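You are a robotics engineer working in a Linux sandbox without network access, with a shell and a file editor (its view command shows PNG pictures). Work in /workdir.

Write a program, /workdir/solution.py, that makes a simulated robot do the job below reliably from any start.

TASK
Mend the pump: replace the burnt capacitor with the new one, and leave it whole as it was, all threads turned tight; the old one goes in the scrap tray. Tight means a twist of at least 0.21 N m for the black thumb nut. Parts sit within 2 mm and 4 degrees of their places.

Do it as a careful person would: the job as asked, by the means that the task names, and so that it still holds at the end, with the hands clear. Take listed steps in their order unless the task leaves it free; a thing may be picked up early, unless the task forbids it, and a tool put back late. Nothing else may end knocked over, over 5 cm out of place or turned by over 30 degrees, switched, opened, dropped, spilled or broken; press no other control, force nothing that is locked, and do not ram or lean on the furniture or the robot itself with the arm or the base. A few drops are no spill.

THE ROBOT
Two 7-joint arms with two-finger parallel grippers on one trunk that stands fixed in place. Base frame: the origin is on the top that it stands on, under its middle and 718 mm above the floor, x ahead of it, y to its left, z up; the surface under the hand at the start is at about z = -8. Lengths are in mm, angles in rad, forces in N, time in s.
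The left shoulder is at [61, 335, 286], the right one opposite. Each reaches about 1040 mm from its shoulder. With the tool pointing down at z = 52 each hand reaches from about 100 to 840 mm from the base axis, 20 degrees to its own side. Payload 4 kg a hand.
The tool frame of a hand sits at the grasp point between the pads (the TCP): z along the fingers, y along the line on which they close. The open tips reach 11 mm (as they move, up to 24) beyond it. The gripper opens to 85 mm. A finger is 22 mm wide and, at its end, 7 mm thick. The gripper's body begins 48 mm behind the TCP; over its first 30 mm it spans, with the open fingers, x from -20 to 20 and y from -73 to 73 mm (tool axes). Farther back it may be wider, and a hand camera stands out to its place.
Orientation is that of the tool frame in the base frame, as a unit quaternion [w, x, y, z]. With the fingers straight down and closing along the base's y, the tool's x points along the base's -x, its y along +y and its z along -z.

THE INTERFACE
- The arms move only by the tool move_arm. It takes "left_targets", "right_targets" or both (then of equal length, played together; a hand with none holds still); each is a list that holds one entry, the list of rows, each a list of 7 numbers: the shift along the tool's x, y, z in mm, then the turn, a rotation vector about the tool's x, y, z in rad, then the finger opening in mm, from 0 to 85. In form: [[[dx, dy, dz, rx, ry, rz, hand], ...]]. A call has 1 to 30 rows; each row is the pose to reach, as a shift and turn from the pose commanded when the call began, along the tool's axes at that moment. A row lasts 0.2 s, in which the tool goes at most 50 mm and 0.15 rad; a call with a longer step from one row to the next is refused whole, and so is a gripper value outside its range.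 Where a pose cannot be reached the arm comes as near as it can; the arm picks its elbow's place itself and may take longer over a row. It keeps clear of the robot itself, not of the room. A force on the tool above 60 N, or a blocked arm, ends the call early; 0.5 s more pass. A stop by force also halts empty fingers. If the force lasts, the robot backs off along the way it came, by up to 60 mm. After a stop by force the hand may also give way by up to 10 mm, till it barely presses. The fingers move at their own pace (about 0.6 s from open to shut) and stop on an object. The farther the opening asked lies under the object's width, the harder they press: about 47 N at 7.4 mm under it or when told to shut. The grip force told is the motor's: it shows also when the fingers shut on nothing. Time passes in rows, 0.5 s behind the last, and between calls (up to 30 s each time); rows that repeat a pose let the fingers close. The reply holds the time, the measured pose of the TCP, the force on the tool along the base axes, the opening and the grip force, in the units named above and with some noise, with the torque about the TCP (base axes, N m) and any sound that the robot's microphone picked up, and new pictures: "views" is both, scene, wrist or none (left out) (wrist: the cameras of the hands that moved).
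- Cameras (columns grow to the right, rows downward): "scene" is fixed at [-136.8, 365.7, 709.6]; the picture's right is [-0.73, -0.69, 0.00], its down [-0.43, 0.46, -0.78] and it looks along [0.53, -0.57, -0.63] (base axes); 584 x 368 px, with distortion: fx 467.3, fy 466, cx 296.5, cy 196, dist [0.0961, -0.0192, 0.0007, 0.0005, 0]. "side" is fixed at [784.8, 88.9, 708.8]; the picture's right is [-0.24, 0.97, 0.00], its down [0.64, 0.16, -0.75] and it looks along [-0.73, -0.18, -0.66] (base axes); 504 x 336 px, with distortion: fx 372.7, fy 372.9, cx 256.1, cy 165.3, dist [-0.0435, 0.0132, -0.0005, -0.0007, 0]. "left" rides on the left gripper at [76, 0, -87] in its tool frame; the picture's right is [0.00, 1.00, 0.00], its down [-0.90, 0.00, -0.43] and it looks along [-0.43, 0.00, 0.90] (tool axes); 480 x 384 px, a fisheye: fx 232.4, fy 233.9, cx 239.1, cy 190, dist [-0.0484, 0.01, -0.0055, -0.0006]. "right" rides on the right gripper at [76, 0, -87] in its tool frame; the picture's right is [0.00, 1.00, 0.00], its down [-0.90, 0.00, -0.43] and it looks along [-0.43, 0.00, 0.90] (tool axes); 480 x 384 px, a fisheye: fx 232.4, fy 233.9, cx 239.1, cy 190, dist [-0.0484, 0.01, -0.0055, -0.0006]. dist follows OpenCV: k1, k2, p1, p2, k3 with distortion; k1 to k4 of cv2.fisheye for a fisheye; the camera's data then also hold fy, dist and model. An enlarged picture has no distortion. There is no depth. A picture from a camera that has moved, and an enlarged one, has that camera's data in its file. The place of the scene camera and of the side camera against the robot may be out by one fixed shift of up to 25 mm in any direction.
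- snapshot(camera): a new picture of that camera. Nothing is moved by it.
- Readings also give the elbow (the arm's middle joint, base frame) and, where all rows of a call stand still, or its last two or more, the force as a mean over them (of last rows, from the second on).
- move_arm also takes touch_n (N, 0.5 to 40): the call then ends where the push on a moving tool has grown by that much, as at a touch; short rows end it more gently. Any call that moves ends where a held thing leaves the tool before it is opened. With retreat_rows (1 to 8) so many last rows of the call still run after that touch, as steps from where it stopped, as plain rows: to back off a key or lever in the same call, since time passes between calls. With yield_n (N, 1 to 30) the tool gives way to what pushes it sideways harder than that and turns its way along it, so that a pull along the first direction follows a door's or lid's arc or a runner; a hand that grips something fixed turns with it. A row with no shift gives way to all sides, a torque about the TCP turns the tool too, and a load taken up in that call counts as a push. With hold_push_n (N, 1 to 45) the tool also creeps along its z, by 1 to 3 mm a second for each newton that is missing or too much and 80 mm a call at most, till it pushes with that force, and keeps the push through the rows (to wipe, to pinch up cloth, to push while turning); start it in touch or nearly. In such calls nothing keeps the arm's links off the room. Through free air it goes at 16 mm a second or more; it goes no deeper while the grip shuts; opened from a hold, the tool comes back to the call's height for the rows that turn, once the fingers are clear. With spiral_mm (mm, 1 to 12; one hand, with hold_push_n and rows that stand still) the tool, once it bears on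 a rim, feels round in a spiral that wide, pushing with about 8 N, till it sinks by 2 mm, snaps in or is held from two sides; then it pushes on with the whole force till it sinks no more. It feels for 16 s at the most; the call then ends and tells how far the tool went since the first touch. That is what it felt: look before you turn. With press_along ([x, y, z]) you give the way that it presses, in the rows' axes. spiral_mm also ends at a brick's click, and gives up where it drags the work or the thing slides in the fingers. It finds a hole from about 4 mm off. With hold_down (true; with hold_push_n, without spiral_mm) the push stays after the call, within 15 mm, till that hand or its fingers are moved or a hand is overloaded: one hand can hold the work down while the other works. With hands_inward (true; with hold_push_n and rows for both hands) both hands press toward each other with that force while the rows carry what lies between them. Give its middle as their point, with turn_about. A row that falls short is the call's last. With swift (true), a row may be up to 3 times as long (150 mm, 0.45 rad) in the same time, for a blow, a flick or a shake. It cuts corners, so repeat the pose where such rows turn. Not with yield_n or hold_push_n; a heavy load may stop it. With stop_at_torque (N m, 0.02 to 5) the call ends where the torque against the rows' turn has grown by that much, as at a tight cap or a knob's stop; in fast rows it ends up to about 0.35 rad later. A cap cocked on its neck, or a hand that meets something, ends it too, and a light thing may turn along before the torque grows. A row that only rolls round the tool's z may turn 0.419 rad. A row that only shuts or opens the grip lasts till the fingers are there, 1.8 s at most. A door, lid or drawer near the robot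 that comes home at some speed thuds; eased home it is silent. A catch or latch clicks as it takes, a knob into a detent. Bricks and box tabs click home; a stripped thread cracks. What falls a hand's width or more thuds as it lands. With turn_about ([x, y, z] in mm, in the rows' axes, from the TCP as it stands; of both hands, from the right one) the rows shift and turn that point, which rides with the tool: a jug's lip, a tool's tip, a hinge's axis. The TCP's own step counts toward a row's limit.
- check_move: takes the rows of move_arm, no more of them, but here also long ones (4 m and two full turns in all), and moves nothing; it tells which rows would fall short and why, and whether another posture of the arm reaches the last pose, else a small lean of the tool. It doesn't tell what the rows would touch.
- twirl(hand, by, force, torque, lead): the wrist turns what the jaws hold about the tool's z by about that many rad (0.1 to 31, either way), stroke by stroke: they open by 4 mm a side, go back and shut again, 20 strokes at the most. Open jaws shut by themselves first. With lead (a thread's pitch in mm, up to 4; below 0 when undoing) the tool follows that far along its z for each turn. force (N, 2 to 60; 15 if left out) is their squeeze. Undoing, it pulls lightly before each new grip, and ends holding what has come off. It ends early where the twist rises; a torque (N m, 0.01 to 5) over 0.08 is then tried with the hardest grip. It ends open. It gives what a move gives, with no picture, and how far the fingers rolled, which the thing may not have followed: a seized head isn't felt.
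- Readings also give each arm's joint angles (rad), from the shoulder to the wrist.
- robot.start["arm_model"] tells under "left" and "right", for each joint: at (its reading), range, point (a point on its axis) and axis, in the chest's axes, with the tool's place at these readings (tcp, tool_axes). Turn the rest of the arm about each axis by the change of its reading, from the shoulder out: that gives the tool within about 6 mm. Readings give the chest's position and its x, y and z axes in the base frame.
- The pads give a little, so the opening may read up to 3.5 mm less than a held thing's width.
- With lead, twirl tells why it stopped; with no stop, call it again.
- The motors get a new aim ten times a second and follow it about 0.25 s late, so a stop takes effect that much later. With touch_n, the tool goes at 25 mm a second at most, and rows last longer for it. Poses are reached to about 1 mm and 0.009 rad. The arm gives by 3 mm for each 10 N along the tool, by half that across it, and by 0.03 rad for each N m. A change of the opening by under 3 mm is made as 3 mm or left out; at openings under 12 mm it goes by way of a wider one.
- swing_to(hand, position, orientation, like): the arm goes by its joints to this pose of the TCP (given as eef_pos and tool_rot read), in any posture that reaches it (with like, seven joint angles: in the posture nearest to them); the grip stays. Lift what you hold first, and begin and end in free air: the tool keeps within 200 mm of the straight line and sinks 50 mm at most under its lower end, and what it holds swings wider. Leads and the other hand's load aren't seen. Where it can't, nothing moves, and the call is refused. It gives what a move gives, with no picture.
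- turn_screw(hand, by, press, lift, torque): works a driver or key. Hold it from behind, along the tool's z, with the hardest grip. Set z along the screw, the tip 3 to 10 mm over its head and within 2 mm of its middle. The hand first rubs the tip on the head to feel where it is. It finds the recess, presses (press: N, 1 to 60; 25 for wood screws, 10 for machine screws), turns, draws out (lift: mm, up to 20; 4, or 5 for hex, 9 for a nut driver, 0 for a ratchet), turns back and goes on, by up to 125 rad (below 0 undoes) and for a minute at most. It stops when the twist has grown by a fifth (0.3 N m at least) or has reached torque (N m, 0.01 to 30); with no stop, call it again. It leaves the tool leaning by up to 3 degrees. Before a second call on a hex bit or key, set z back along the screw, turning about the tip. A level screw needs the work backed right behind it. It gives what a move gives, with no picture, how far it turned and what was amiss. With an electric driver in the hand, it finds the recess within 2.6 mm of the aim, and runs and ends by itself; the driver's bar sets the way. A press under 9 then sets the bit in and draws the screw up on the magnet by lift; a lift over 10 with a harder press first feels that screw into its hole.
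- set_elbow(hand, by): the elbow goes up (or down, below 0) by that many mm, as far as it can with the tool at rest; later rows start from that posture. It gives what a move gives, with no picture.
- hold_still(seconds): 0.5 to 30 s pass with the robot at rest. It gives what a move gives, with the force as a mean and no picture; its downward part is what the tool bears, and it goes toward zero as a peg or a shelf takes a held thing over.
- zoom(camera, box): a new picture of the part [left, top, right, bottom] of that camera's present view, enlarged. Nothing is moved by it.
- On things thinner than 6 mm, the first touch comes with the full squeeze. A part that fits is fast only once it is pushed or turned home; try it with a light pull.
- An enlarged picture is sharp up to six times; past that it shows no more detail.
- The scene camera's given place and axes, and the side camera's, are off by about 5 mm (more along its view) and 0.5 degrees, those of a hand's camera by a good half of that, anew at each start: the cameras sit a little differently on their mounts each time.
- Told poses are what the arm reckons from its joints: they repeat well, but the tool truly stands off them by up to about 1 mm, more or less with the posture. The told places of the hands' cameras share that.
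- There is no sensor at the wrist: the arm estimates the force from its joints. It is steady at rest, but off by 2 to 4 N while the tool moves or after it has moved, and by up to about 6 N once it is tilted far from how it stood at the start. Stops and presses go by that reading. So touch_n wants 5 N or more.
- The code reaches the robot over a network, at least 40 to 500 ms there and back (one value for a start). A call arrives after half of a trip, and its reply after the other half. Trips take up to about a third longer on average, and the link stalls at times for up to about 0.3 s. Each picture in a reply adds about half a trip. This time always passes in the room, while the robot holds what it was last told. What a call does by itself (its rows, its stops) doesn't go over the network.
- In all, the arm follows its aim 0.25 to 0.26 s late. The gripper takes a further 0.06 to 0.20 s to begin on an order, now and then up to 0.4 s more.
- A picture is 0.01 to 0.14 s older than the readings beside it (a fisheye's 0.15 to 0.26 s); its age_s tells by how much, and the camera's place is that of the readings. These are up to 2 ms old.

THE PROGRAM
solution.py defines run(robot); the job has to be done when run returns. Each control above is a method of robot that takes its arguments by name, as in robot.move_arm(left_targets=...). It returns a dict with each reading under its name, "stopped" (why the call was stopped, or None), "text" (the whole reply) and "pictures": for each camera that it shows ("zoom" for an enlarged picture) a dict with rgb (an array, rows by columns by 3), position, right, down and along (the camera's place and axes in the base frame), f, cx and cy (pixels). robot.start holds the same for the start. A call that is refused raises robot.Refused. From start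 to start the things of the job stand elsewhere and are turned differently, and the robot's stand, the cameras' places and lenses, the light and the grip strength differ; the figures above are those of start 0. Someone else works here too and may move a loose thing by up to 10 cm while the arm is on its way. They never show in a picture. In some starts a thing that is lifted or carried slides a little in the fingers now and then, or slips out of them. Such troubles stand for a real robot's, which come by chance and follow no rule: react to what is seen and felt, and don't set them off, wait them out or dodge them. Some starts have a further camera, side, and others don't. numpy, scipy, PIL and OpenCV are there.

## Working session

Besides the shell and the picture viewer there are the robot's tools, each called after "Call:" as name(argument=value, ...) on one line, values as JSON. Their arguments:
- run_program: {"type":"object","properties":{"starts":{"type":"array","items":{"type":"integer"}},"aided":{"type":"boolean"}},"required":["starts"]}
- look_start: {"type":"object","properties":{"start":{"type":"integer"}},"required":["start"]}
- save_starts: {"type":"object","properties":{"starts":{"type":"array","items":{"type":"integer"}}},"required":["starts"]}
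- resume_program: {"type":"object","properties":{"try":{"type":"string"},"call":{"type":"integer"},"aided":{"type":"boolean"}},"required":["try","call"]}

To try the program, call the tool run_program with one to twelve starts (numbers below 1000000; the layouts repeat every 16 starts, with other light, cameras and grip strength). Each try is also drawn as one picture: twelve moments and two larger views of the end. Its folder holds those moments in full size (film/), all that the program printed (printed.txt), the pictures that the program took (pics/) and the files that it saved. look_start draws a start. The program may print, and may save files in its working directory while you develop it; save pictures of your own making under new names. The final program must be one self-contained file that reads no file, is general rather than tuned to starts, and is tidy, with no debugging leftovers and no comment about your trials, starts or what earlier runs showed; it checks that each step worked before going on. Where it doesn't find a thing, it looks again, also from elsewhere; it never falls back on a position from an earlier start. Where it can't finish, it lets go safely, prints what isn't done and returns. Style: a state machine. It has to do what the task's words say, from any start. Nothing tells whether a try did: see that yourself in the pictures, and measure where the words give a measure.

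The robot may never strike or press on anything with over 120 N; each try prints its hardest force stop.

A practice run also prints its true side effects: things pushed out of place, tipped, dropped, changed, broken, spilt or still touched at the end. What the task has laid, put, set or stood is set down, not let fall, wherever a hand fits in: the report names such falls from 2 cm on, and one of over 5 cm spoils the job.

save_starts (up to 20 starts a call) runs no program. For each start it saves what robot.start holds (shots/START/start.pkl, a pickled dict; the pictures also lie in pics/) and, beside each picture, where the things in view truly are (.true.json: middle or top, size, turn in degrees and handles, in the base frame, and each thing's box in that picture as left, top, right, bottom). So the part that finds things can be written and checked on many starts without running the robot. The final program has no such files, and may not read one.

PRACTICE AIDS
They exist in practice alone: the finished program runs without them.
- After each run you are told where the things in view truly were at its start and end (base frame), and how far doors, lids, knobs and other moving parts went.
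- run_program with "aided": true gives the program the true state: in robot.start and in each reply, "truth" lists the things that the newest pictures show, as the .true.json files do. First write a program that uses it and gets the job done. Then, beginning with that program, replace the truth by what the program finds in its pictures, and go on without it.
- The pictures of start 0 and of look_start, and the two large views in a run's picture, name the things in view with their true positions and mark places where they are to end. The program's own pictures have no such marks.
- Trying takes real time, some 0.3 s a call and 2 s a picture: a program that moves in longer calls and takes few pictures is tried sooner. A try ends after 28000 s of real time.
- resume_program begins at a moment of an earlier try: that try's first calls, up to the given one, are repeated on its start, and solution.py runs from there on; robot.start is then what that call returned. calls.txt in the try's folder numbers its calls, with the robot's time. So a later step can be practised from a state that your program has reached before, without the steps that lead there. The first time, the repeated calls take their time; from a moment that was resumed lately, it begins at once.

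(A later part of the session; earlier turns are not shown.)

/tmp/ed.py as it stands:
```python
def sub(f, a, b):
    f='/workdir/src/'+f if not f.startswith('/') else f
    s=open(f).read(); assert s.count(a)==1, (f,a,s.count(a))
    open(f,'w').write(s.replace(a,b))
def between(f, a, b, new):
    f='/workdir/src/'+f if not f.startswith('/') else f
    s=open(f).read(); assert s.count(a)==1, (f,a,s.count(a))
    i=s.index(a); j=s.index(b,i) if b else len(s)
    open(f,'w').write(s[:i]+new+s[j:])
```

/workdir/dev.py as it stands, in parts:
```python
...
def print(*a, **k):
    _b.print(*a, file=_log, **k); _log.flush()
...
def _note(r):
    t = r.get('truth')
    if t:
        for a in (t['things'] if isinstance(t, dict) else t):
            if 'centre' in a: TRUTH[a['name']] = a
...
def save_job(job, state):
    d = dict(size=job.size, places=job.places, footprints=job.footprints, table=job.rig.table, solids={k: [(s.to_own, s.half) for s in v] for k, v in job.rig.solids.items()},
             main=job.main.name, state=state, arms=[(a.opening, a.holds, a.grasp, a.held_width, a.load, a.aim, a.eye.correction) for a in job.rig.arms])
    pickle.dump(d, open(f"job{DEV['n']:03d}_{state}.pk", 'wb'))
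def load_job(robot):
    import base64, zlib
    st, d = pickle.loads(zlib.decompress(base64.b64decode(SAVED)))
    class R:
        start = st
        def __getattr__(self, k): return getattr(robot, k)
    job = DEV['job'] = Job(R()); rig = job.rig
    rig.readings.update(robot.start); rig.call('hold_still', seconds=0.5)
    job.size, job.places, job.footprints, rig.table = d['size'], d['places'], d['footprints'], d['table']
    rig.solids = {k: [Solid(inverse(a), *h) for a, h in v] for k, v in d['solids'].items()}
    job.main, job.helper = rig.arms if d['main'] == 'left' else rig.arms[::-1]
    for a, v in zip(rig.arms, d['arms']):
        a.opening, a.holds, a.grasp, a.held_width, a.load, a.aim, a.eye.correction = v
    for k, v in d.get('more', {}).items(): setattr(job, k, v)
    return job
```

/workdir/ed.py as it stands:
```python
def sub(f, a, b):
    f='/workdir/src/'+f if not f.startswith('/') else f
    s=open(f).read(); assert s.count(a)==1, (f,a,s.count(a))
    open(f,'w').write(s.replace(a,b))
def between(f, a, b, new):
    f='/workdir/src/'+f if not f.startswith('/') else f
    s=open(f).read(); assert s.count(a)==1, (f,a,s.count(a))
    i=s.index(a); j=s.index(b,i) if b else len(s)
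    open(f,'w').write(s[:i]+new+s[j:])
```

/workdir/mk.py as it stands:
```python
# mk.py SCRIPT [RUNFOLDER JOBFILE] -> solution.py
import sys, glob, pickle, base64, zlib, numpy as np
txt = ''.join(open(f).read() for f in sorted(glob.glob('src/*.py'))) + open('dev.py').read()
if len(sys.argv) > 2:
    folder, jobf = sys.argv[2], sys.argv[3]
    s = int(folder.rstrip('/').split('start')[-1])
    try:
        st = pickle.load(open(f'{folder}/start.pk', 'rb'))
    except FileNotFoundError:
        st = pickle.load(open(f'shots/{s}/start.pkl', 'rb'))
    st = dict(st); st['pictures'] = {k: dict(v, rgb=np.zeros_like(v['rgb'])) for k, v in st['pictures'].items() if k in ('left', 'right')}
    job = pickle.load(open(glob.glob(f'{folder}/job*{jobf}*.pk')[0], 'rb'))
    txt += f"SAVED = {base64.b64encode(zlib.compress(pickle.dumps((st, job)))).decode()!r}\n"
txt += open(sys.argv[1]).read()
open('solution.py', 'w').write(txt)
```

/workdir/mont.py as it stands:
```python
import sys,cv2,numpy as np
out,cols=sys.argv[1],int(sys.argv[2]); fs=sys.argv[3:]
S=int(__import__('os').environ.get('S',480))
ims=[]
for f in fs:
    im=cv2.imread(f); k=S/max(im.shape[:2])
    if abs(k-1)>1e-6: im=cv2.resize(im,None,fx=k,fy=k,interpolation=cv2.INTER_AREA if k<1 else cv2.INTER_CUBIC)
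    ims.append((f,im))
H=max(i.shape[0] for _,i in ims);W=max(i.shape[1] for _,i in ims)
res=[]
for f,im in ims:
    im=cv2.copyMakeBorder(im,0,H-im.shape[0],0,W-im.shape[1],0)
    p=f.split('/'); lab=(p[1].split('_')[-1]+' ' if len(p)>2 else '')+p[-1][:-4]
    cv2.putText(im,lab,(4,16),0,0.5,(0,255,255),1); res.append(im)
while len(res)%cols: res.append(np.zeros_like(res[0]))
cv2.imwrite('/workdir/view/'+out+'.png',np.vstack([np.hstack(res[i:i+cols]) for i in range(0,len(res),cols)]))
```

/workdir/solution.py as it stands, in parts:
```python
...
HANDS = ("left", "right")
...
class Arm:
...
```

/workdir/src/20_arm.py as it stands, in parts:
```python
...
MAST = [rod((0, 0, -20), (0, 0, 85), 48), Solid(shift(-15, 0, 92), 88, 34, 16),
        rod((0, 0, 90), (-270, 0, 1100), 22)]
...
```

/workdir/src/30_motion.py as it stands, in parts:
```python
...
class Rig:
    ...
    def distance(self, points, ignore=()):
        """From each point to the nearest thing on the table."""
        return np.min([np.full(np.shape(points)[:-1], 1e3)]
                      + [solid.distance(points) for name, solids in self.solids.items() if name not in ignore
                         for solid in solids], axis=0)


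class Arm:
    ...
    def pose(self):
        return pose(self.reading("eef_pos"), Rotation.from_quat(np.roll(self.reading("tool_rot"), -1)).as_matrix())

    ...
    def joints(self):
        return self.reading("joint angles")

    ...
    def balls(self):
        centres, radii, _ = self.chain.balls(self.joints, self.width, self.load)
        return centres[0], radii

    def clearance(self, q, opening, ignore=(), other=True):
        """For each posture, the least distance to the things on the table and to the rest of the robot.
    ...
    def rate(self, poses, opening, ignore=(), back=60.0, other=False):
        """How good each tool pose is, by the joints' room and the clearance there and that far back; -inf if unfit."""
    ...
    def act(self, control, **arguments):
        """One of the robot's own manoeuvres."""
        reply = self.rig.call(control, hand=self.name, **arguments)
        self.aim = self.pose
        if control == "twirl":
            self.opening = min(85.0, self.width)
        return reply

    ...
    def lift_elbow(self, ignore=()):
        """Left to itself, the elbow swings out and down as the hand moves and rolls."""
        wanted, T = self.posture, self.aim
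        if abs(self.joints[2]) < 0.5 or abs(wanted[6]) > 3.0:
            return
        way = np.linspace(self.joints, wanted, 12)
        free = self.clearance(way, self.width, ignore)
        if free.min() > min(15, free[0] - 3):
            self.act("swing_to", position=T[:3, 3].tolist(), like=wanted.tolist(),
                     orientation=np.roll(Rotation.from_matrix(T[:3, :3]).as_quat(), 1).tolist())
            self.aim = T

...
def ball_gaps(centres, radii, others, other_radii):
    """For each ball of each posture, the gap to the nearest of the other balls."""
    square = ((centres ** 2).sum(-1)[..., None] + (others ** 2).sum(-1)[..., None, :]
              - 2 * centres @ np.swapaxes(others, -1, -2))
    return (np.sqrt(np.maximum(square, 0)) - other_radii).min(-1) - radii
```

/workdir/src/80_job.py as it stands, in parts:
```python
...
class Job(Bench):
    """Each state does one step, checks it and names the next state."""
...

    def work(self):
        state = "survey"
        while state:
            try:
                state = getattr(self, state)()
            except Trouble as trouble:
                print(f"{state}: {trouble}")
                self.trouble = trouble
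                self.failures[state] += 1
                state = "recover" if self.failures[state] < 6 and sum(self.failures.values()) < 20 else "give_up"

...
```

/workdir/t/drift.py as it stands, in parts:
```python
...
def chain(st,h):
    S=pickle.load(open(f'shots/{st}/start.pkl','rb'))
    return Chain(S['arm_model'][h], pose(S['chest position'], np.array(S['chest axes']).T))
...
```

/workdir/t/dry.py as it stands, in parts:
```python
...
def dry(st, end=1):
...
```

```bash
cd /workdir && python3 - <<'EOF'
from ed import *
sub('30_motion.py','''min(15, free[0] - 3):''','''min(15, free[0] - 3, max(free[-1] - 3, 0)):''')
sub('30_motion.py','''        if abs(self.joints[2]) < 0.5 or abs(wanted[6]) > 3.0:''','''        if np.abs(self.joints - wanted).max() < 0.6 or abs(wanted[6]) > 3.0:''')
sub('/workdir/dev.py','''main=job.main.name, state=state,''','''main=job.main.name, state=state, more={k: getattr(job, k) for k in ('fitted', 'done', 'failures', 'misses', 'showing', 'cover_grasp')},''')
EOF
cat > go.py <<'EOF'


def instrument(job):
    import traceback
    DEV['job'] = job
    def wrap_state(name):
        f = getattr(job, name)
        def g():
            DEV['state'] = name
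            print(f"== {name} #{DEV['n']} t={job.rig.readings['clock']} main={job.main.name} size={job.size:.3f} table={job.rig.table:.1f} cpu={time.process_time():.0f}")
            save_job(job, name)
            try:
                return f()
            except Trouble as e:
                where = [x.name for x in traceback.extract_tb(e.__traceback__)][1:]
                print('!! TROUBLE', name, e, where); _b.print(f"{name}#{DEV['n']}: {e}")
                raise
            finally:
                for k, T in job.places.items():
                    if k not in seen or np.abs(seen[k] - T).max() > 0.01:
                        seen[k] = T.copy(); print('   place', k, T[:3, 3], 'x', T[:3, 0], 'z', T[:3, 2])
        setattr(job, name, g)
    seen = {}
    for name in STATES:
        if hasattr(job, name): wrap_state(name)
    for name in ('see_can', 'see_cover'):
        def h(*a, f=getattr(job, name), name=name, **k):
            r = f(*a, **k)
            print('   ', name, *[x[:3, 3] if np.ndim(x) == 2 else round(float(x), 2) for x in (r if isinstance(r, tuple) else (r,))])
            return r
        setattr(job, name, h)
    return job

STATES = '''survey measure unscrew park_nut lift_cover park_cover pull_old scrap_old pick_old pick_new relay_new hand_over check_blades plug_in
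take_cover fit_cover take_nut start_nut tighten finish recover give_up inspect'''.split()

def run(robot):
    import traceback
    try:
        if 'SAVED' in globals():
            job = instrument(load_job(robot)); job.work(DEV['resume'])
        else:
            st = dict(robot.start); st['pictures'] = {k: v for k, v in st['pictures'].items() if k in HANDS}
            pickle.dump(st, open('start.pk', 'wb')); _note(robot.start)
            instrument(Job(robot)).work()
    except Exception:
        print(traceback.format_exc()); _b.print(traceback.format_exc()[-600:])
    j = DEV['job']; _b.print('END', DEV['state'], j.rig.readings['clock'], j.main.name)
EOF
python3 - <<'EOF'
from ed import *
sub('80_job.py','''    def work(self):
        state = "survey"
''','''    def work(self, state="survey"):
''')
sub('/workdir/dev.py','''    for k, v in d.get('more', {}).items(): setattr(job, k, v)
''','''    for k, v in d.get('more', {}).items(): setattr(job, k, v)
    DEV['resume'] = d['state']
''')
EOF
(OMP_NUM_THREADS=1 python3 t/dry.py 4 8 6 > /tmp/d1.txt 2>&1 &) ; OMP_NUM_THREADS=1 python3 t/dry.py -4 -8 -6  > /tmp/d2.txt 2>&1; sleep 3; cat /tmp/d1.txt /tmp/d2.txt; python3 mk.py go.py; python3 -c "import solution"; rm -f log.txt; cat t/sv.py
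```

```text
4 1 left {'r': 8, 'l': 8} 67 2s TROUBLE park_nut: the left arm stopped on its way: out of reach @['park_nut', 'park', 'lower', 'travel']
8 1 right {'l': 8, 'r': 8} 262 6s nut [162. 208.] cover [ 33. 130.] press [ -8. -14.] z[-0.3  0.8 -0.5] meet [410. -35. 212.]
6 1 left {'r': 8, 'l': 8} 264 5s nut [266. -70.] cover [  65. -172.] press [-8. 14.] z[-0.3 -0.8 -0.5] meet [340. 135. 212.]
4 -1 left {'r': 8, 'l': 8} 67 2s TROUBLE park_nut: the left arm stopped on its way: out of reach @['park_nut', 'park', 'lower', 'travel']
8 -1 right {'l': 8, 'r': 8} 253 6s nut [162. 208.] cover [ 33. 130.] press [ -8. -14.] z[-0.3  0.8 -0.5] meet [431. 159. 200.]
6 -1 right {'l': 8, 'r': 8} 267 6s nut [296.  50.] cover [ 26. 116.] press [15.  7.] z[-0.  -0.7 -0.7] meet [340. -35. 212.]
import sys; sys.path.insert(0, '/workdir')
from off import *
from truth import truth
import time
def survey_views(s):
    for pat in (f'runs/011_start{s}/v0[01]*_s*.png', f'runs/009_start{s}/s*.png', f'runs/008_start{s}/s*.png'):
        fs = sorted(glob.glob(pat))
        if fs: return [load(f) for f in fs]
if __name__ == '__main__':
  for s in map(int, sys.argv[1:]):
    views = survey_views(s); t = truth(s); print('start', s, len(views))
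    for name, key, f, h, L, W in (('cover', 'grey terminal cover', paleness, 178, 98, 60), ('tray', 'scrap tray', redness, 14, 102, 92), ('block', 'spares block', warmth, 4, 66, 66), ('new', 'new capacitor', paleness, 11, 52, 30)):
        t0 = time.time(); c = candidates(views, f, h, L, W)
        tr = np.array(t[key]['centre'][:2]) if key in t else np.array([1e4, 0])
        print('   ', name, ' '.join((f"[*{np.linalg.norm(T[:2,3]-tr):.0f}mm {w:.1f}]" if np.linalg.norm(T[:2, 3] - tr) < 25 else f"({T[0,3]:.0f},{T[1,3]:.0f} {w:.1f})") for T, w in c[:5]), f'{time.time()-t0:.1f}s')
    t0 = time.time(); L, w = find_leaflet(views, -5)
    m = apply(L, LEAFLET_RISE * LEAFLET_LENGTH / 2); tl = t.get('water pump leaflet')
    print('    leaflet', m, round(math.degrees(bearing(L[:3, 0]))), round(w, 2), tl and (tl['centre'], tl['yaw']), f'{time.time()-t0:.1f}s')
```

```bash
cd /workdir && cat > t/dbg4.py <<'EOF'
import sys; sys.path.insert(0,'/workdir')
from fake2 import *
_l=Arm.lift_elbow
def le(s,ignore=()):
    w=s.posture; way=np.linspace(s.joints,w,12); free=s.clearance(way,s.width,ignore)
    print(s.name,s.pose[:3,3].round(),s.joints.round(2),w.round(2),free.round()); _l(s,ignore)
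Arm.lift_elbow=le
exec(open('t/dry.py').read())
EOF
OMP_NUM_THREADS=1 python3 t/dbg4.py 4 | tail -14
```

```text
left [170. 379. 305.] [ 0.87 -1.04  0.55  2.23  0.28  1.51 -1.02] [-1.29 -0.35  0.    2.22 -0.3   1.55  0.77] [21. 16. 12.  9.  8.  7.  6.  6.  8. 10. 13. 17.]
left [189. 310. 258.] [ 1.35 -0.28  0.31  2.33  0.35  1.4  -0.95] [ 0.93 -0.25  0.    2.32  0.31  1.35 -0.81] [4. 4. 4. 5. 5. 5. 6. 6. 6. 7. 7. 7.]
left [189. 310. 258.] [ 1.35 -0.28  0.31  2.33  0.35  1.4  -0.95] [ 0.93 -0.25  0.    2.32  0.31  1.35 -0.81] [4. 4. 4. 5. 5. 5. 6. 6. 6. 7. 7. 7.]
left [196. 338. 249.] [ 1.42 -0.71  0.64  2.35  0.41  1.41 -0.24] [-0.07 -0.38  0.    2.33  0.    1.19  0.8 ] [10. 10. 10.  8.  7.  7.  8. 10. 13. 17. 21. 26.]
left [196. 338. 249.] [ 1.42 -0.71  0.64  2.35  0.41  1.41 -0.24] [-0.07 -0.38  0.    2.33  0.    1.19  0.8 ] [10. 10. 10.  8.  7.  7.  8. 10. 13. 17. 21. 26.]
left [197. 316. 261.] [ 1.89 -0.49  0.77  2.3   0.42  1.53  0.22] [ 0.64 -0.26  0.    2.28  0.24  1.32  0.81] [ 3.  1.  0. -0. -1. -1. -0.  0.  1.  3.  4.  6.]
left [197. 316. 261.] [ 1.89 -0.49  0.77  2.3   0.42  1.53  0.22] [ 0.64 -0.26  0.    2.28  0.24  1.32  0.81] [ 3.  1.  0. -0. -1. -1. -0.  0.  1.  3.  4.  6.]
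left [196. 338. 249.] [ 2.03 -1.02  0.56  2.35  0.47  1.72  0.69] [-0.07 -0.38  0.    2.33  0.    1.19  2.4 ] [-11. -16. -19. -21. -20. -17. -16. -16. -12.  -3.   9.  24.]
left [196. 338. 249.] [ 2.03 -1.02  0.56  2.35  0.47  1.72  0.69] [-0.07 -0.38  0.    2.33  0.    1.19  2.4 ] [-11. -16. -19. -21. -20. -17. -16. -16. -12.  -3.   9.  24.]
left [207. 384. 266.] [ 1.59 -0.94  0.65  2.27  0.51  1.68  0.25] [-0.36 -0.34  0.    2.26  0.    1.22  1.72] [17. 11.  7.  5.  5.  4.  4.  7. 13. 21. 29. 38.]
left [207. 384. 266.] [ 1.59 -0.94  0.65  2.27  0.51  1.68  0.25] [-0.36 -0.34  0.    2.26  0.    1.22  1.72] [17. 11.  7.  5.  5.  4.  4.  7. 13. 21. 29. 38.]
left [207. 384. 266.] [ 1.59 -0.94  0.65  2.27  0.51  1.68  0.25] [-0.36 -0.34  0.    2.26  0.    1.22  1.72] [17. 11.  7.  5.  5.  4.  4.  7. 13. 21. 29. 38.]
left [207. 384. 241.] [ 1.61 -0.96  0.69  2.34  0.55  1.62  0.23] [-0.36 -0.3   0.    2.33 -0.    1.12  1.72] [15.  9.  5.  3.  3.  0.  0.  3.  9. 16. 25. 15.]
4 1 left {'r': 8, 'l': 8} 67 2s TROUBLE park_nut: the left arm stopped on its way: out of reach @['park_nut', 'park', 'lower', 'travel']
```

```bash
cd /workdir && python3 - <<'EOF'
from ed import *
between('30_motion.py','    def clearance(self','    def rate(self','''    def gaps(self, q, opening, ignore=(), other=True):
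        """For each posture, the least distance to the table and its things, and that to the rest of the robot.

        The robot's own parts count a little nearer than they are. With other=False the other arm is taken
        to be out of the way but for its column."""
        centres, radii, n = self.chain.balls(q, opening, self.load)
        hand, links, link_radii = centres[:, :n], centres[:, :n + 14], radii[:n + 14]
        sway, margins = np.r_[np.zeros(n), np.linspace(0, 60, 6)], np.r_[np.full(n, 5), np.full(14, 12)]
        above = hand[..., 2] - radii[:n] - self.rig.table
        things = [self.rig.distance(centres[:, :n + 6], ignore) - radii[:n + 6] - sway,
                  np.where((above > -1) & (radii[:n] < 16), 1e3, above) if "table" in ignore else above]
        robot = [ball_gaps(links, link_radii, *(part[0 if other else -6:] for part in self.other.balls())) - 10,
                 ball_gaps(hand, radii[:n], centres[:, n + 9:], radii[n + 9:]) - 12]
        robot += [solid.distance(links) - link_radii - margins for solid in MAST]
        return np.hstack(things).min(1), np.hstack(robot).min(1)

    def clearance(self, *arguments):
        return np.minimum(*self.gaps(*arguments))

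''')
between('30_motion.py','        way = np.linspace(self.joints, wanted, 12)','    def waypoints','''        things, robot = self.gaps(np.linspace(self.joints, wanted, 12), self.width, ignore)
        if things.min() > min(15, things[0] - 3) and robot.min() > min(0, robot[0] - 10):
            with contextlib.suppress(Trouble):
                self.act("swing_to", position=T[:3, 3].tolist(), like=wanted.tolist(),
                         orientation=np.roll(Rotation.from_matrix(T[:3, :3]).as_quat(), 1).tolist())
                self.aim = T

''')
EOF
(OMP_NUM_THREADS=1 python3 t/dry.py 4 8 6 > /tmp/d1.txt 2>&1 &) ; OMP_NUM_THREADS=1 python3 t/dry.py -4 -8 -6  > /tmp/d2.txt 2>&1; sleep 3; cat /tmp/d1.txt /tmp/d2.txt; python3 mk.py go.py; python3 -c "import solution"; rm -f log.txt
```

```text
4 1 left {'r': 8, 'l': 8} 329 6s nut [177.  -6.] cover [169. 101.] press [ -6. -16.] z[ 0.4  0.9 -0.4] RELAY right 65 to [217. 181.   2.] meet [222. 137. 206.]
8 1 right {'l': 8, 'r': 8} 262 5s nut [162. 208.] cover [ 33. 130.] press [ -8. -14.] z[-0.3  0.8 -0.5] meet [410. -35. 212.]
6 1 left {'r': 8, 'l': 8} 264 5s nut [266. -70.] cover [  65. -172.] press [-8. 14.] z[-0.3 -0.8 -0.5] meet [340. 135. 212.]
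4 -1 left {'r': 8, 'l': 8} 333 6s nut [177.  -6.] cover [169. 101.] press [ -6. -16.] z[ 0.4  0.9 -0.4] RELAY right 65 to [221. 179.   2.] meet [222. 137. 206.]
8 -1 right {'l': 8, 'r': 8} 253 6s nut [162. 208.] cover [ 33. 130.] press [ -8. -14.] z[-0.3  0.8 -0.5] meet [431. 159. 200.]
6 -1 right {'l': 8, 'r': 8} 267 6s nut [296.  50.] cover [ 26. 116.] press [15.  7.] z[-0.  -0.7 -0.7] meet [340. -35. 212.]
```

Call:
run_program(starts=[16,17,18,19,20,21,22,23,24,25,26,27], aided=true)

```text
start 16: the program ran to its end; ended at 528 s after 226 calls; force stops 0; side effects: none; picture: runs/013_start16/film.png
truly, at the start (base frame, mm): blue water pump middle [286.0, -41.0, 83.0], turned -76.0 degrees; grey terminal cover middle [283.0, -29.0, 136.0], turned -76.0 degrees; new capacitor middle [275.0, 95.0, 6.0], turned -91.0 degrees; black thumb nut middle [288.0, -51.0, 176.0], turned -62.0 degrees; scrap tray top [355.0, -207.0, -4.0], turned -81.0 degrees; scrap tray middle [355.0, -207.0, 5.0], turned -81.0 degrees; water pump leaflet middle [505.0, -14.0, 118.0], turned -79.0 degrees; spares block middle [243.0, 149.0, 2.0], turned -90.0 degrees
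truly, at the end (base frame, mm): blue water pump middle [286.0, -41.0, 83.0], turned -76.0 degrees; grey terminal cover middle [139.0, 69.0, 22.0], turned 0.0 degrees; new capacitor middle [275.0, 95.0, 6.0], turned -91.0 degrees; black thumb nut middle [108.0, 159.0, 0.0], turned -166.0 degrees; burnt capacitor middle [353.0, -203.0, 10.0], turned -171.0 degrees; scrap tray top [355.0, -207.0, -4.0], turned -81.0 degrees
truly, parts that move: red side cutters handle turns from 0 (shut) to 38 (open) degrees: -0 at the start, -0 to -0 on the way, -0 at the end; orange side cutters handle turns from 0 (shut) to 38 (open) degrees: 0 at the start, 0 to 0 on the way, 0 at the end
pick_new#139: the new is not where it was
pick_new#147: the new is not where it was
pick_new#173: the new is not where it was
pick_new#206: the new is not where it was
pick_new#218: the new is not where it was
pick_new#224: the new is not where it was
END give_up 527.8 right

start 17: the program ran to its end; ended at 280 s after 152 calls; force stops 0; side effects: none; picture: runs/013_start17/film.png
truly, at the start (base frame, mm): blue water pump middle [223.0, 41.0, 86.0], turned -84.0 degrees; grey terminal cover middle [222.0, 53.0, 138.0], turned -84.0 degrees; new capacitor middle [220.0, 168.0, 9.0], turned -69.0 degrees; black thumb nut middle [224.0, 31.0, 177.0], turned -61.0 degrees; scrap tray top [247.0, -156.0, -1.0], turned -52.0 degrees; water pump leaflet middle [461.0, 74.0, 121.0], turned -81.0 degrees; spares block middle [206.0, 248.0, 5.0], turned -54.0 degrees; scrap tray middle [247.0, -156.0, 7.0], turned -52.0 degrees; work cloth middle [578.0, 315.0, -4.0], its own corners [[237.0, 662.0, -3.0], [416.0, -134.0, -5.0], [878.0, 4.0, -5.0], [751.0, 729.0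, -4.0]], 100% lying open
truly, at the end (base frame, mm): blue water pump middle [223.0, 41.0, 86.0], turned -84.0 degrees; grey terminal cover middle [222.0, 53.0, 138.0], turned -84.0 degrees; new capacitor middle [220.0, 168.0, 9.0], turned -69.0 degrees; black thumb nut middle [224.0, 31.0, 177.0], turned -61.0 degrees; scrap tray top [247.0, -156.0, -1.0], turned -52.0 degrees
truly, parts that move: red side cutters handle turns from 0 (shut) to 38 (open) degrees: -0 at the start, -0 to -0 on the way, -0 at the end
unscrew#66: the cover is not where it was
unscrew#72: the cover is not where it was
recover#95: the cover is not where it was
recover#118: the cover is not where it was
unscrew#124: the cover is not where it was
unscrew#152: the right hand finds no room there
unscrew#152: the right hand finds no room there
unscrew#152: the right hand finds no room there
END give_up 280.3 right

start 18: the program ran to its end; ended at 686 s after 276 calls; force stops 0; side effects: none; picture: runs/013_start18/film.png
truly, at the start (base frame, mm): blue water pump middle [292.0, -14.0, 90.0], turned -86.0 degrees; grey terminal cover middle [291.0, -1.0, 144.0], turned -86.0 degrees; new capacitor middle [265.0, 233.0, 11.0], turned 117.0 degrees; black thumb nut middle [292.0, -24.0, 183.0], turned 109.0 degrees; scrap tray top [191.0, -277.0, 1.0], turned -100.0 degrees; water pump leaflet middle [467.0, -90.0, 125.0], turned -102.0 degrees; spares block middle [317.0, 176.0, 7.0], turned -77.0 degrees; scrap tray middle [191.0, -277.0, 11.0], turned -100.0 degrees
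truly, at the end (base frame, mm): blue water pump middle [292.0, -14.0, 90.0], turned -86.0 degrees; grey terminal cover middle [292.0, -2.0, 144.0], turned -86.0 degrees; new capacitor middle [291.0, 15.0, 138.0], turned -86.0 degrees; black thumb nut middle [143.0, -114.0, 5.0], turned -79.0 degrees; burnt capacitor middle [191.0, -282.0, 16.0], turned 139.0 degrees; scrap tray top [191.0, -277.0, 1.0], turned -100.0 degrees
truly, parts that move: red side cutters handle turns from 0 (shut) to 38 (open) degrees: -0 at the start, -0 to -0 on the way, -0 at the end; orange side cutters handle turns from 0 (shut) to 38 (open) degrees: 0 at the start, 0 to 0 on the way, 0 at the end
start_nut#223: the nut does not find the stud
start_nut#231: the nut does not find the stud
start_nut#240: the nut does not find the stud
start_nut#249: the nut does not find the stud
start_nut#258: the nut does not find the stud
start_nut#267: the nut does not find the stud
END give_up 685.5 left

start 19: the program ran to its end; ended at 1497 s after 902 calls; force stops 0; side effects: pump cover is still touched; picture: runs/013_start19/film.png
truly, at the start (base frame, mm): blue water pump middle [125.0, -3.0, 89.0], turned -104.0 degrees; grey terminal cover middle [128.0, 10.0, 145.0], turned -104.0 degrees; new capacitor middle [282.0, 221.0, 11.0], turned 134.0 degrees; black thumb nut middle [123.0, -13.0, 185.0], turned 63.0 degrees; scrap tray top [183.0, -240.0, -2.0], turned -73.0 degrees; water pump leaflet middle [468.0, -89.0, 117.0], turned -102.0 degrees; spares block middle [263.0, 165.0, 4.0], turned -92.0 degrees; scrap tray middle [183.0, -240.0, 7.0], turned -73.0 degrees
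truly, at the end (base frame, mm): blue water pump middle [125.0, -3.0, 89.0], turned -104.0 degrees; grey terminal cover middle [128.0, 9.0, 242.0], turned -103.0 degrees; new capacitor middle [126.0, 40.0, 134.0], turned -13.0 degrees; black thumb nut middle [272.0, -103.0, 2.0], turned -83.0 degrees; burnt capacitor middle [182.0, -245.0, 12.0], turned -14.0 degrees; scrap tray top [183.0, -240.0, -2.0], turned -73.0 degrees; spares block middle [264.0, 165.0, 4.0], turned -92.0 degrees; scrap tray middle [183.0, -240.0, 7.0], turned -73.0 degrees; water pump leaflet middle [468.0, -89.0, 117.0], turned -102.0 degrees
truly, parts that move: red side cutters handle turns from 0 (shut) to 38 (open) degrees: -0 at the start, -0 to -0 on the way, -0 at the end; orange side cutters handle turns from 0 (shut) to 38 (open) degrees: 0 at the start, 0 to 0 on the way, 0 at the end
plug_in#267: the new does not go in
fit_cover#427: the cover does not go in
fit_cover#524: the cover does not go in
fit_cover#612: the cover does not go in
fit_cover#707: the cover does not go in
fit_cover#803: the cover does not go in
fit_cover#899: the cover does not go in
END give_up 1496.7 left

start 20: the program ran to its end; ended at 616 s after 210 calls; force stops 0; side effects: none; picture: runs/013_start20/film.png
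truly, at the start (base frame, mm): blue water pump middle [204.0, 372.0, 95.0], turned 72.0 degrees; grey terminal cover middle [199.0, 359.0, 156.0], turned 72.0 degrees; new capacitor middle [16.0, 66.0, 6.0], turned 69.0 degrees; black thumb nut middle [207.0, 384.0, 200.0], turned 72.0 degrees; scrap tray top [118.0, 634.0, -6.0], turned 63.0 degrees
truly, at the end (base frame, mm): blue water pump middle [204.0, 372.0, 95.0], turned 72.0 degrees; grey terminal cover middle [-3.0, 534.0, 25.0], turned 150.0 degrees; new capacitor middle [16.0, 66.0, 6.0], turned 69.0 degrees; black thumb nut middle [177.0, -6.0, -1.0], turned -96.0 degrees; burnt capacitor middle [120.0, 640.0, 10.0], turned 153.0 degrees; scrap tray top [118.0, 634.0, -6.0], turned 63.0 degrees
truly, parts that move: red side cutters handle turns from 0 (shut) to 38 (open) degrees: -0 at the start, -0 to -0 on the way, -0 at the end; orange side cutters handle turns from 0 (shut) to 38 (open) degrees: -0 at the start, -0 to -0 on the way, -0 at the end
pick_new#147: the new is not where it was
pick_new#163: the new is not where it was
pick_new#171: the new is not where it was
pick_new#186: the new is not where it was
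pick_new#195: the new is not where it was
pick_new#206: the right hand finds no room there
END give_up 615.9 left

start 21: the program ran to its end; ended at 765 s after 250 calls; force stops 0; side effects: none; picture: runs/013_start21/film.png
truly, at the start (base frame, mm): blue water pump middle [153.0, -109.0, 86.0], turned -68.0 degrees; grey terminal cover middle [148.0, -98.0, 141.0], turned -68.0 degrees; new capacitor middle [307.0, 75.0, 6.0], turned -143.0 degrees; black thumb nut middle [157.0, -119.0, 183.0], turned -100.0 degrees; scrap tray top [303.0, -297.0, -5.0], turned -81.0 degrees; water pump leaflet middle [474.0, -90.0, 115.0], turned -85.0 degrees; scrap tray middle [303.0, -297.0, 4.0], turned -81.0 degrees
truly, at the end (base frame, mm): blue water pump middle [151.0, -110.0, 86.0], turned -68.0 degrees; grey terminal cover middle [147.0, -99.0, 141.0], turned -68.0 degrees; new capacitor middle [140.0, -82.0, 135.0], turned -68.0 degrees; black thumb nut middle [155.0, -120.0, 181.0], turned 113.0 degrees; burnt capacitor middle [303.0, -290.0, 10.0], turned 9.0 degrees; scrap tray top [303.0, -297.0, -5.0], turned -81.0 degrees
truly, parts that move: red side cutters handle turns from 0 (shut) to 38 (open) degrees: -0 at the start, -0 to -0 on the way, -0 at the end; orange side cutters handle turns from 0 (shut) to 38 (open) degrees: 0 at the start, 0 to 0 on the way, 0 at the end
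unscrew#77: the cover is not where it was
END finish 764.6 right

start 22: the program ran to its end; ended at 357 s after 221 calls; force stops 0; side effects: none; picture: runs/013_start22/film.png
truly, at the start (base frame, mm): blue water pump middle [149.0, 31.0, 91.0], turned -105.0 degrees; grey terminal cover middle [152.0, 43.0, 149.0], turned -105.0 degrees; new capacitor middle [373.0, 149.0, 8.0], turned 146.0 degrees; black thumb nut middle [146.0, 20.0, 190.0], turned -10.0 degrees; scrap tray top [243.0, -222.0, -4.0], turned -73.0 degrees; spares block middle [277.0, 188.0, 3.0], turned -112.0 degrees; water pump leaflet middle [453.0, -42.0, 122.0], turned -100.0 degrees
truly, at the end (base frame, mm): blue water pump middle [149.0, 31.0, 91.0], turned -105.0 degrees; grey terminal cover middle [152.0, 43.0, 149.0], turned -105.0 degrees; new capacitor middle [373.0, 149.0, 8.0], turned 146.0 degrees; black thumb nut middle [146.0, 20.0, 190.0], turned -10.0 degrees; scrap tray top [243.0, -222.0, -4.0], turned -73.0 degrees
truly, parts that move: red side cutters handle turns from 0 (shut) to 38 (open) degrees: -0 at the start, -0 to -0 on the way, -0 at the end; orange side cutters handle turns from 0 (shut) to 38 (open) degrees: 0 at the start, 0 to 0 on the way, 0 at the end
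unscrew#75: the cover is not where it was
unscrew#81: the cover is not where it was
recover#106: the cover is not where it was
recover#130: the cover is not where it was
recover#152: the cover is not where it was
recover#174: the cover is not where it was
recover#196: the cover is not where it was
recover#218: the cover is not where it was
END give_up 356.6 left

start 23: the program ran to its end; ended at 365 s after 248 calls; force stops 0; side effects: none; picture: runs/013_start23/film.png
truly, at the start (base frame, mm): blue water pump middle [267.0, -32.0, 90.0], turned -98.0 degrees; grey terminal cover middle [269.0, -19.0, 145.0], turned -98.0 degrees; new capacitor middle [245.0, 219.0, 11.0], turned 132.0 degrees; black thumb nut middle [266.0, -42.0, 185.0], turned -98.0 degrees; scrap tray top [286.0, -289.0, -2.0], turned -58.0 degrees; water pump leaflet middle [477.0, -10.0, 118.0], turned -80.0 degrees; spares block middle [210.0, 161.0, 4.0], turned -99.0 degrees; scrap tray middle [286.0, -289.0, 7.0], turned -58.0 degrees; work cloth middle [592.0, 232.0, -6.0], its own corners [[247.0, 576.0, -5.0], [435.0, -218.0, -6.0], [895.0, -75.0, -6.0], [760.0, 648.0, -5.0]], 100% lying open
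truly, at the end (base frame, mm): blue water pump middle [267.0, -32.0, 90.0], turned -98.0 degrees; grey terminal cover middle [269.0, -19.0, 145.0], turned -98.0 degrees; new capacitor middle [245.0, 219.0, 11.0], turned 132.0 degrees; black thumb nut middle [266.0, -42.0, 185.0], turned -98.0 degrees; scrap tray top [286.0, -289.0, -2.0], turned -58.0 degrees
truly, parts that move: red side cutters handle turns from 0 (shut) to 38 (open) degrees: 0 at the start, 0 to 0 on the way, 0 at the end; orange side cutters handle turns from 0 (shut) to 38 (open) degrees: 0 at the start, 0 to 0 on the way, 0 at the end
unscrew#69: the cover is not where it was
unscrew#75: the cover is not where it was
unscrew#87: the cover is not where it was
unscrew#106: the cover is not where it was
recover#130: the cover is not where it was
recover#153: the cover is not where it was
recover#176: the cover is not where it was
recover#200: the cover is not where it was
recover#223: the cover is not where it was
recover#246: the cover is not where it was
END give_up 365.1 left

start 24: the program ran to its end; ended at 475 s after 237 calls; force stops 0; side effects: none; picture: runs/013_start24/film.png
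truly, at the start (base frame, mm): blue water pump middle [131.0, 16.0, 97.0], turned 87.0 degrees; grey terminal cover middle [130.0, 3.0, 155.0], turned 87.0 degrees; new capacitor middle [-9.0, -88.0, 14.0], turned -93.0 degrees; black thumb nut middle [132.0, 28.0, 196.0], turned -95.0 degrees; scrap tray top [15.0, 203.0, 2.0], turned 90.0 degrees
truly, at the end (base frame, mm): blue water pump middle [131.0, 16.0, 97.0], turned 87.0 degrees; grey terminal cover middle [130.0, 3.0, 155.0], turned 87.0 degrees; new capacitor middle [-9.0, -88.0, 14.0], turned -93.0 degrees; black thumb nut middle [132.0, 28.0, 196.0], turned -95.0 degrees; scrap tray top [15.0, 203.0, 2.0], turned 90.0 degrees
survey#30: the pump is nowhere to be seen
survey#67: the pump is nowhere to be seen
survey#112: the pump is nowhere to be seen
survey#153: the pump is nowhere to be seen
survey#186: the pump is nowhere to be seen
survey#226: the pump is nowhere to be seen
END give_up 474.9 left

start 25: the program ran to its end; ended at 935 s after 312 calls; force stops 0; side effects: none; picture: runs/013_start25/film.png
truly, at the start (base frame, mm): blue water pump middle [192.0, -43.0, 88.0], turned -98.0 degrees; grey terminal cover middle [194.0, -31.0, 142.0], turned -98.0 degrees; new capacitor middle [289.0, 163.0, 12.0], turned 76.0 degrees; black thumb nut middle [191.0, -54.0, 180.0], turned -98.0 degrees; scrap tray top [254.0, -263.0, -1.0], turned -104.0 degrees; water pump leaflet middle [461.0, 10.0, 120.0], turned -77.0 degrees; scrap tray middle [254.0, -263.0, 9.0], turned -104.0 degrees; spares block middle [229.0, 174.0, 5.0], turned -91.0 degrees
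truly, at the end (base frame, mm): blue water pump middle [191.0, -43.0, 88.0], turned -97.0 degrees; grey terminal cover middle [192.0, -31.0, 142.0], turned -97.0 degrees; new capacitor middle [194.0, -14.0, 135.0], turned 83.0 degrees; black thumb nut middle [189.0, -54.0, 180.0], turned -101.0 degrees; burnt capacitor middle [255.0, -270.0, 14.0], turned -15.0 degrees; scrap tray top [254.0, -263.0, -1.0], turned -104.0 degrees
truly, parts that move: red side cutters handle turns from 0 (shut) to 38 (open) degrees: 0 at the start, 0 to 0 on the way, 0 at the end; orange side cutters handle turns from 0 (shut) to 38 (open) degrees: -0 at the start, -0 to -0 on the way, -0 at the end
fit_cover#272: the cover is not where it was
END finish 935.0 left

start 26: the program ran to its end; ended at 541 s after 167 calls; force stops 0; side effects: none; picture: runs/013_start26/film.png
truly, at the start (base frame, mm): blue water pump middle [259.0, 14.0, 91.0], turned -108.0 degrees; grey terminal cover middle [263.0, 26.0, 145.0], turned -108.0 degrees; new capacitor middle [290.0, 211.0, 13.0], turned -10.0 degrees; black thumb nut middle [256.0, 4.0, 184.0], turned -108.0 degrees; scrap tray top [260.0, -241.0, 3.0], turned -85.0 degrees; water pump leaflet middle [471.0, -9.0, 126.0], turned -91.0 degrees; scrap tray middle [260.0, -241.0, 12.0], turned -85.0 degrees; spares block middle [239.0, 208.0, 9.0], turned -98.0 degrees
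truly, at the end (base frame, mm): blue water pump middle [259.0, 14.0, 91.0], turned -108.0 degrees; grey terminal cover middle [47.0, 155.0, 29.0], turned -60.0 degrees; new capacitor middle [290.0, 211.0, 13.0], turned -10.0 degrees; black thumb nut middle [137.0, 94.0, 7.0], turned 90.0 degrees; burnt capacitor middle [268.0, 41.0, 148.0], turned -108.0 degrees; scrap tray top [260.0, -241.0, 3.0], turned -85.0 degrees
truly, parts that move: red side cutters handle turns from 0 (shut) to 38 (open) degrees: -0 at the start, -0 to -0 on the way, -0 at the end
pull_old#104: the left arm has no free way
pull_old#116: the left arm has no free way
pull_old#128: the left arm has no free way
pull_old#139: the left arm has no free way
pull_old#150: the left arm has no free way
pull_old#162: the left arm has no free way
END give_up 541.2 right

start 27: the program ran to its end; ended at 840 s after 249 calls; force stops 0; side effects: none; picture: runs/013_start27/film.png
truly, at the start (base frame, mm): blue water pump middle [194.0, -153.0, 94.0], turned -13.0 degrees; grey terminal cover middle [181.0, -150.0, 149.0], turned -13.0 degrees; new capacitor middle [303.0, 78.0, 13.0], turned -19.0 degrees; black thumb nut middle [204.0, -156.0, 188.0], turned -13.0 degrees; scrap tray top [314.0, -347.0, 2.0], turned -62.0 degrees; water pump leaflet middle [483.0, -113.0, 126.0], turned -77.0 degrees
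truly, at the end (base frame, mm): blue water pump middle [194.0, -153.0, 94.0], turned -13.0 degrees; grey terminal cover middle [182.0, -151.0, 149.0], turned -13.0 degrees; new capacitor middle [165.0, -147.0, 142.0], turned -12.0 degrees; black thumb nut middle [205.0, -156.0, 188.0], turned -20.0 degrees; burnt capacitor middle [312.0, -353.0, 17.0], turned 148.0 degrees; scrap tray top [314.0, -347.0, 2.0], turned -62.0 degrees
truly, parts that move: red side cutters handle turns from 0 (shut) to 38 (open) degrees: -0 at the start, -0 to -0 on the way, -0 at the end; orange side cutters handle turns from 0 (shut) to 38 (open) degrees: 0 at the start, 0 to 0 on the way, 0 at the end
END finish 839.7 left
```

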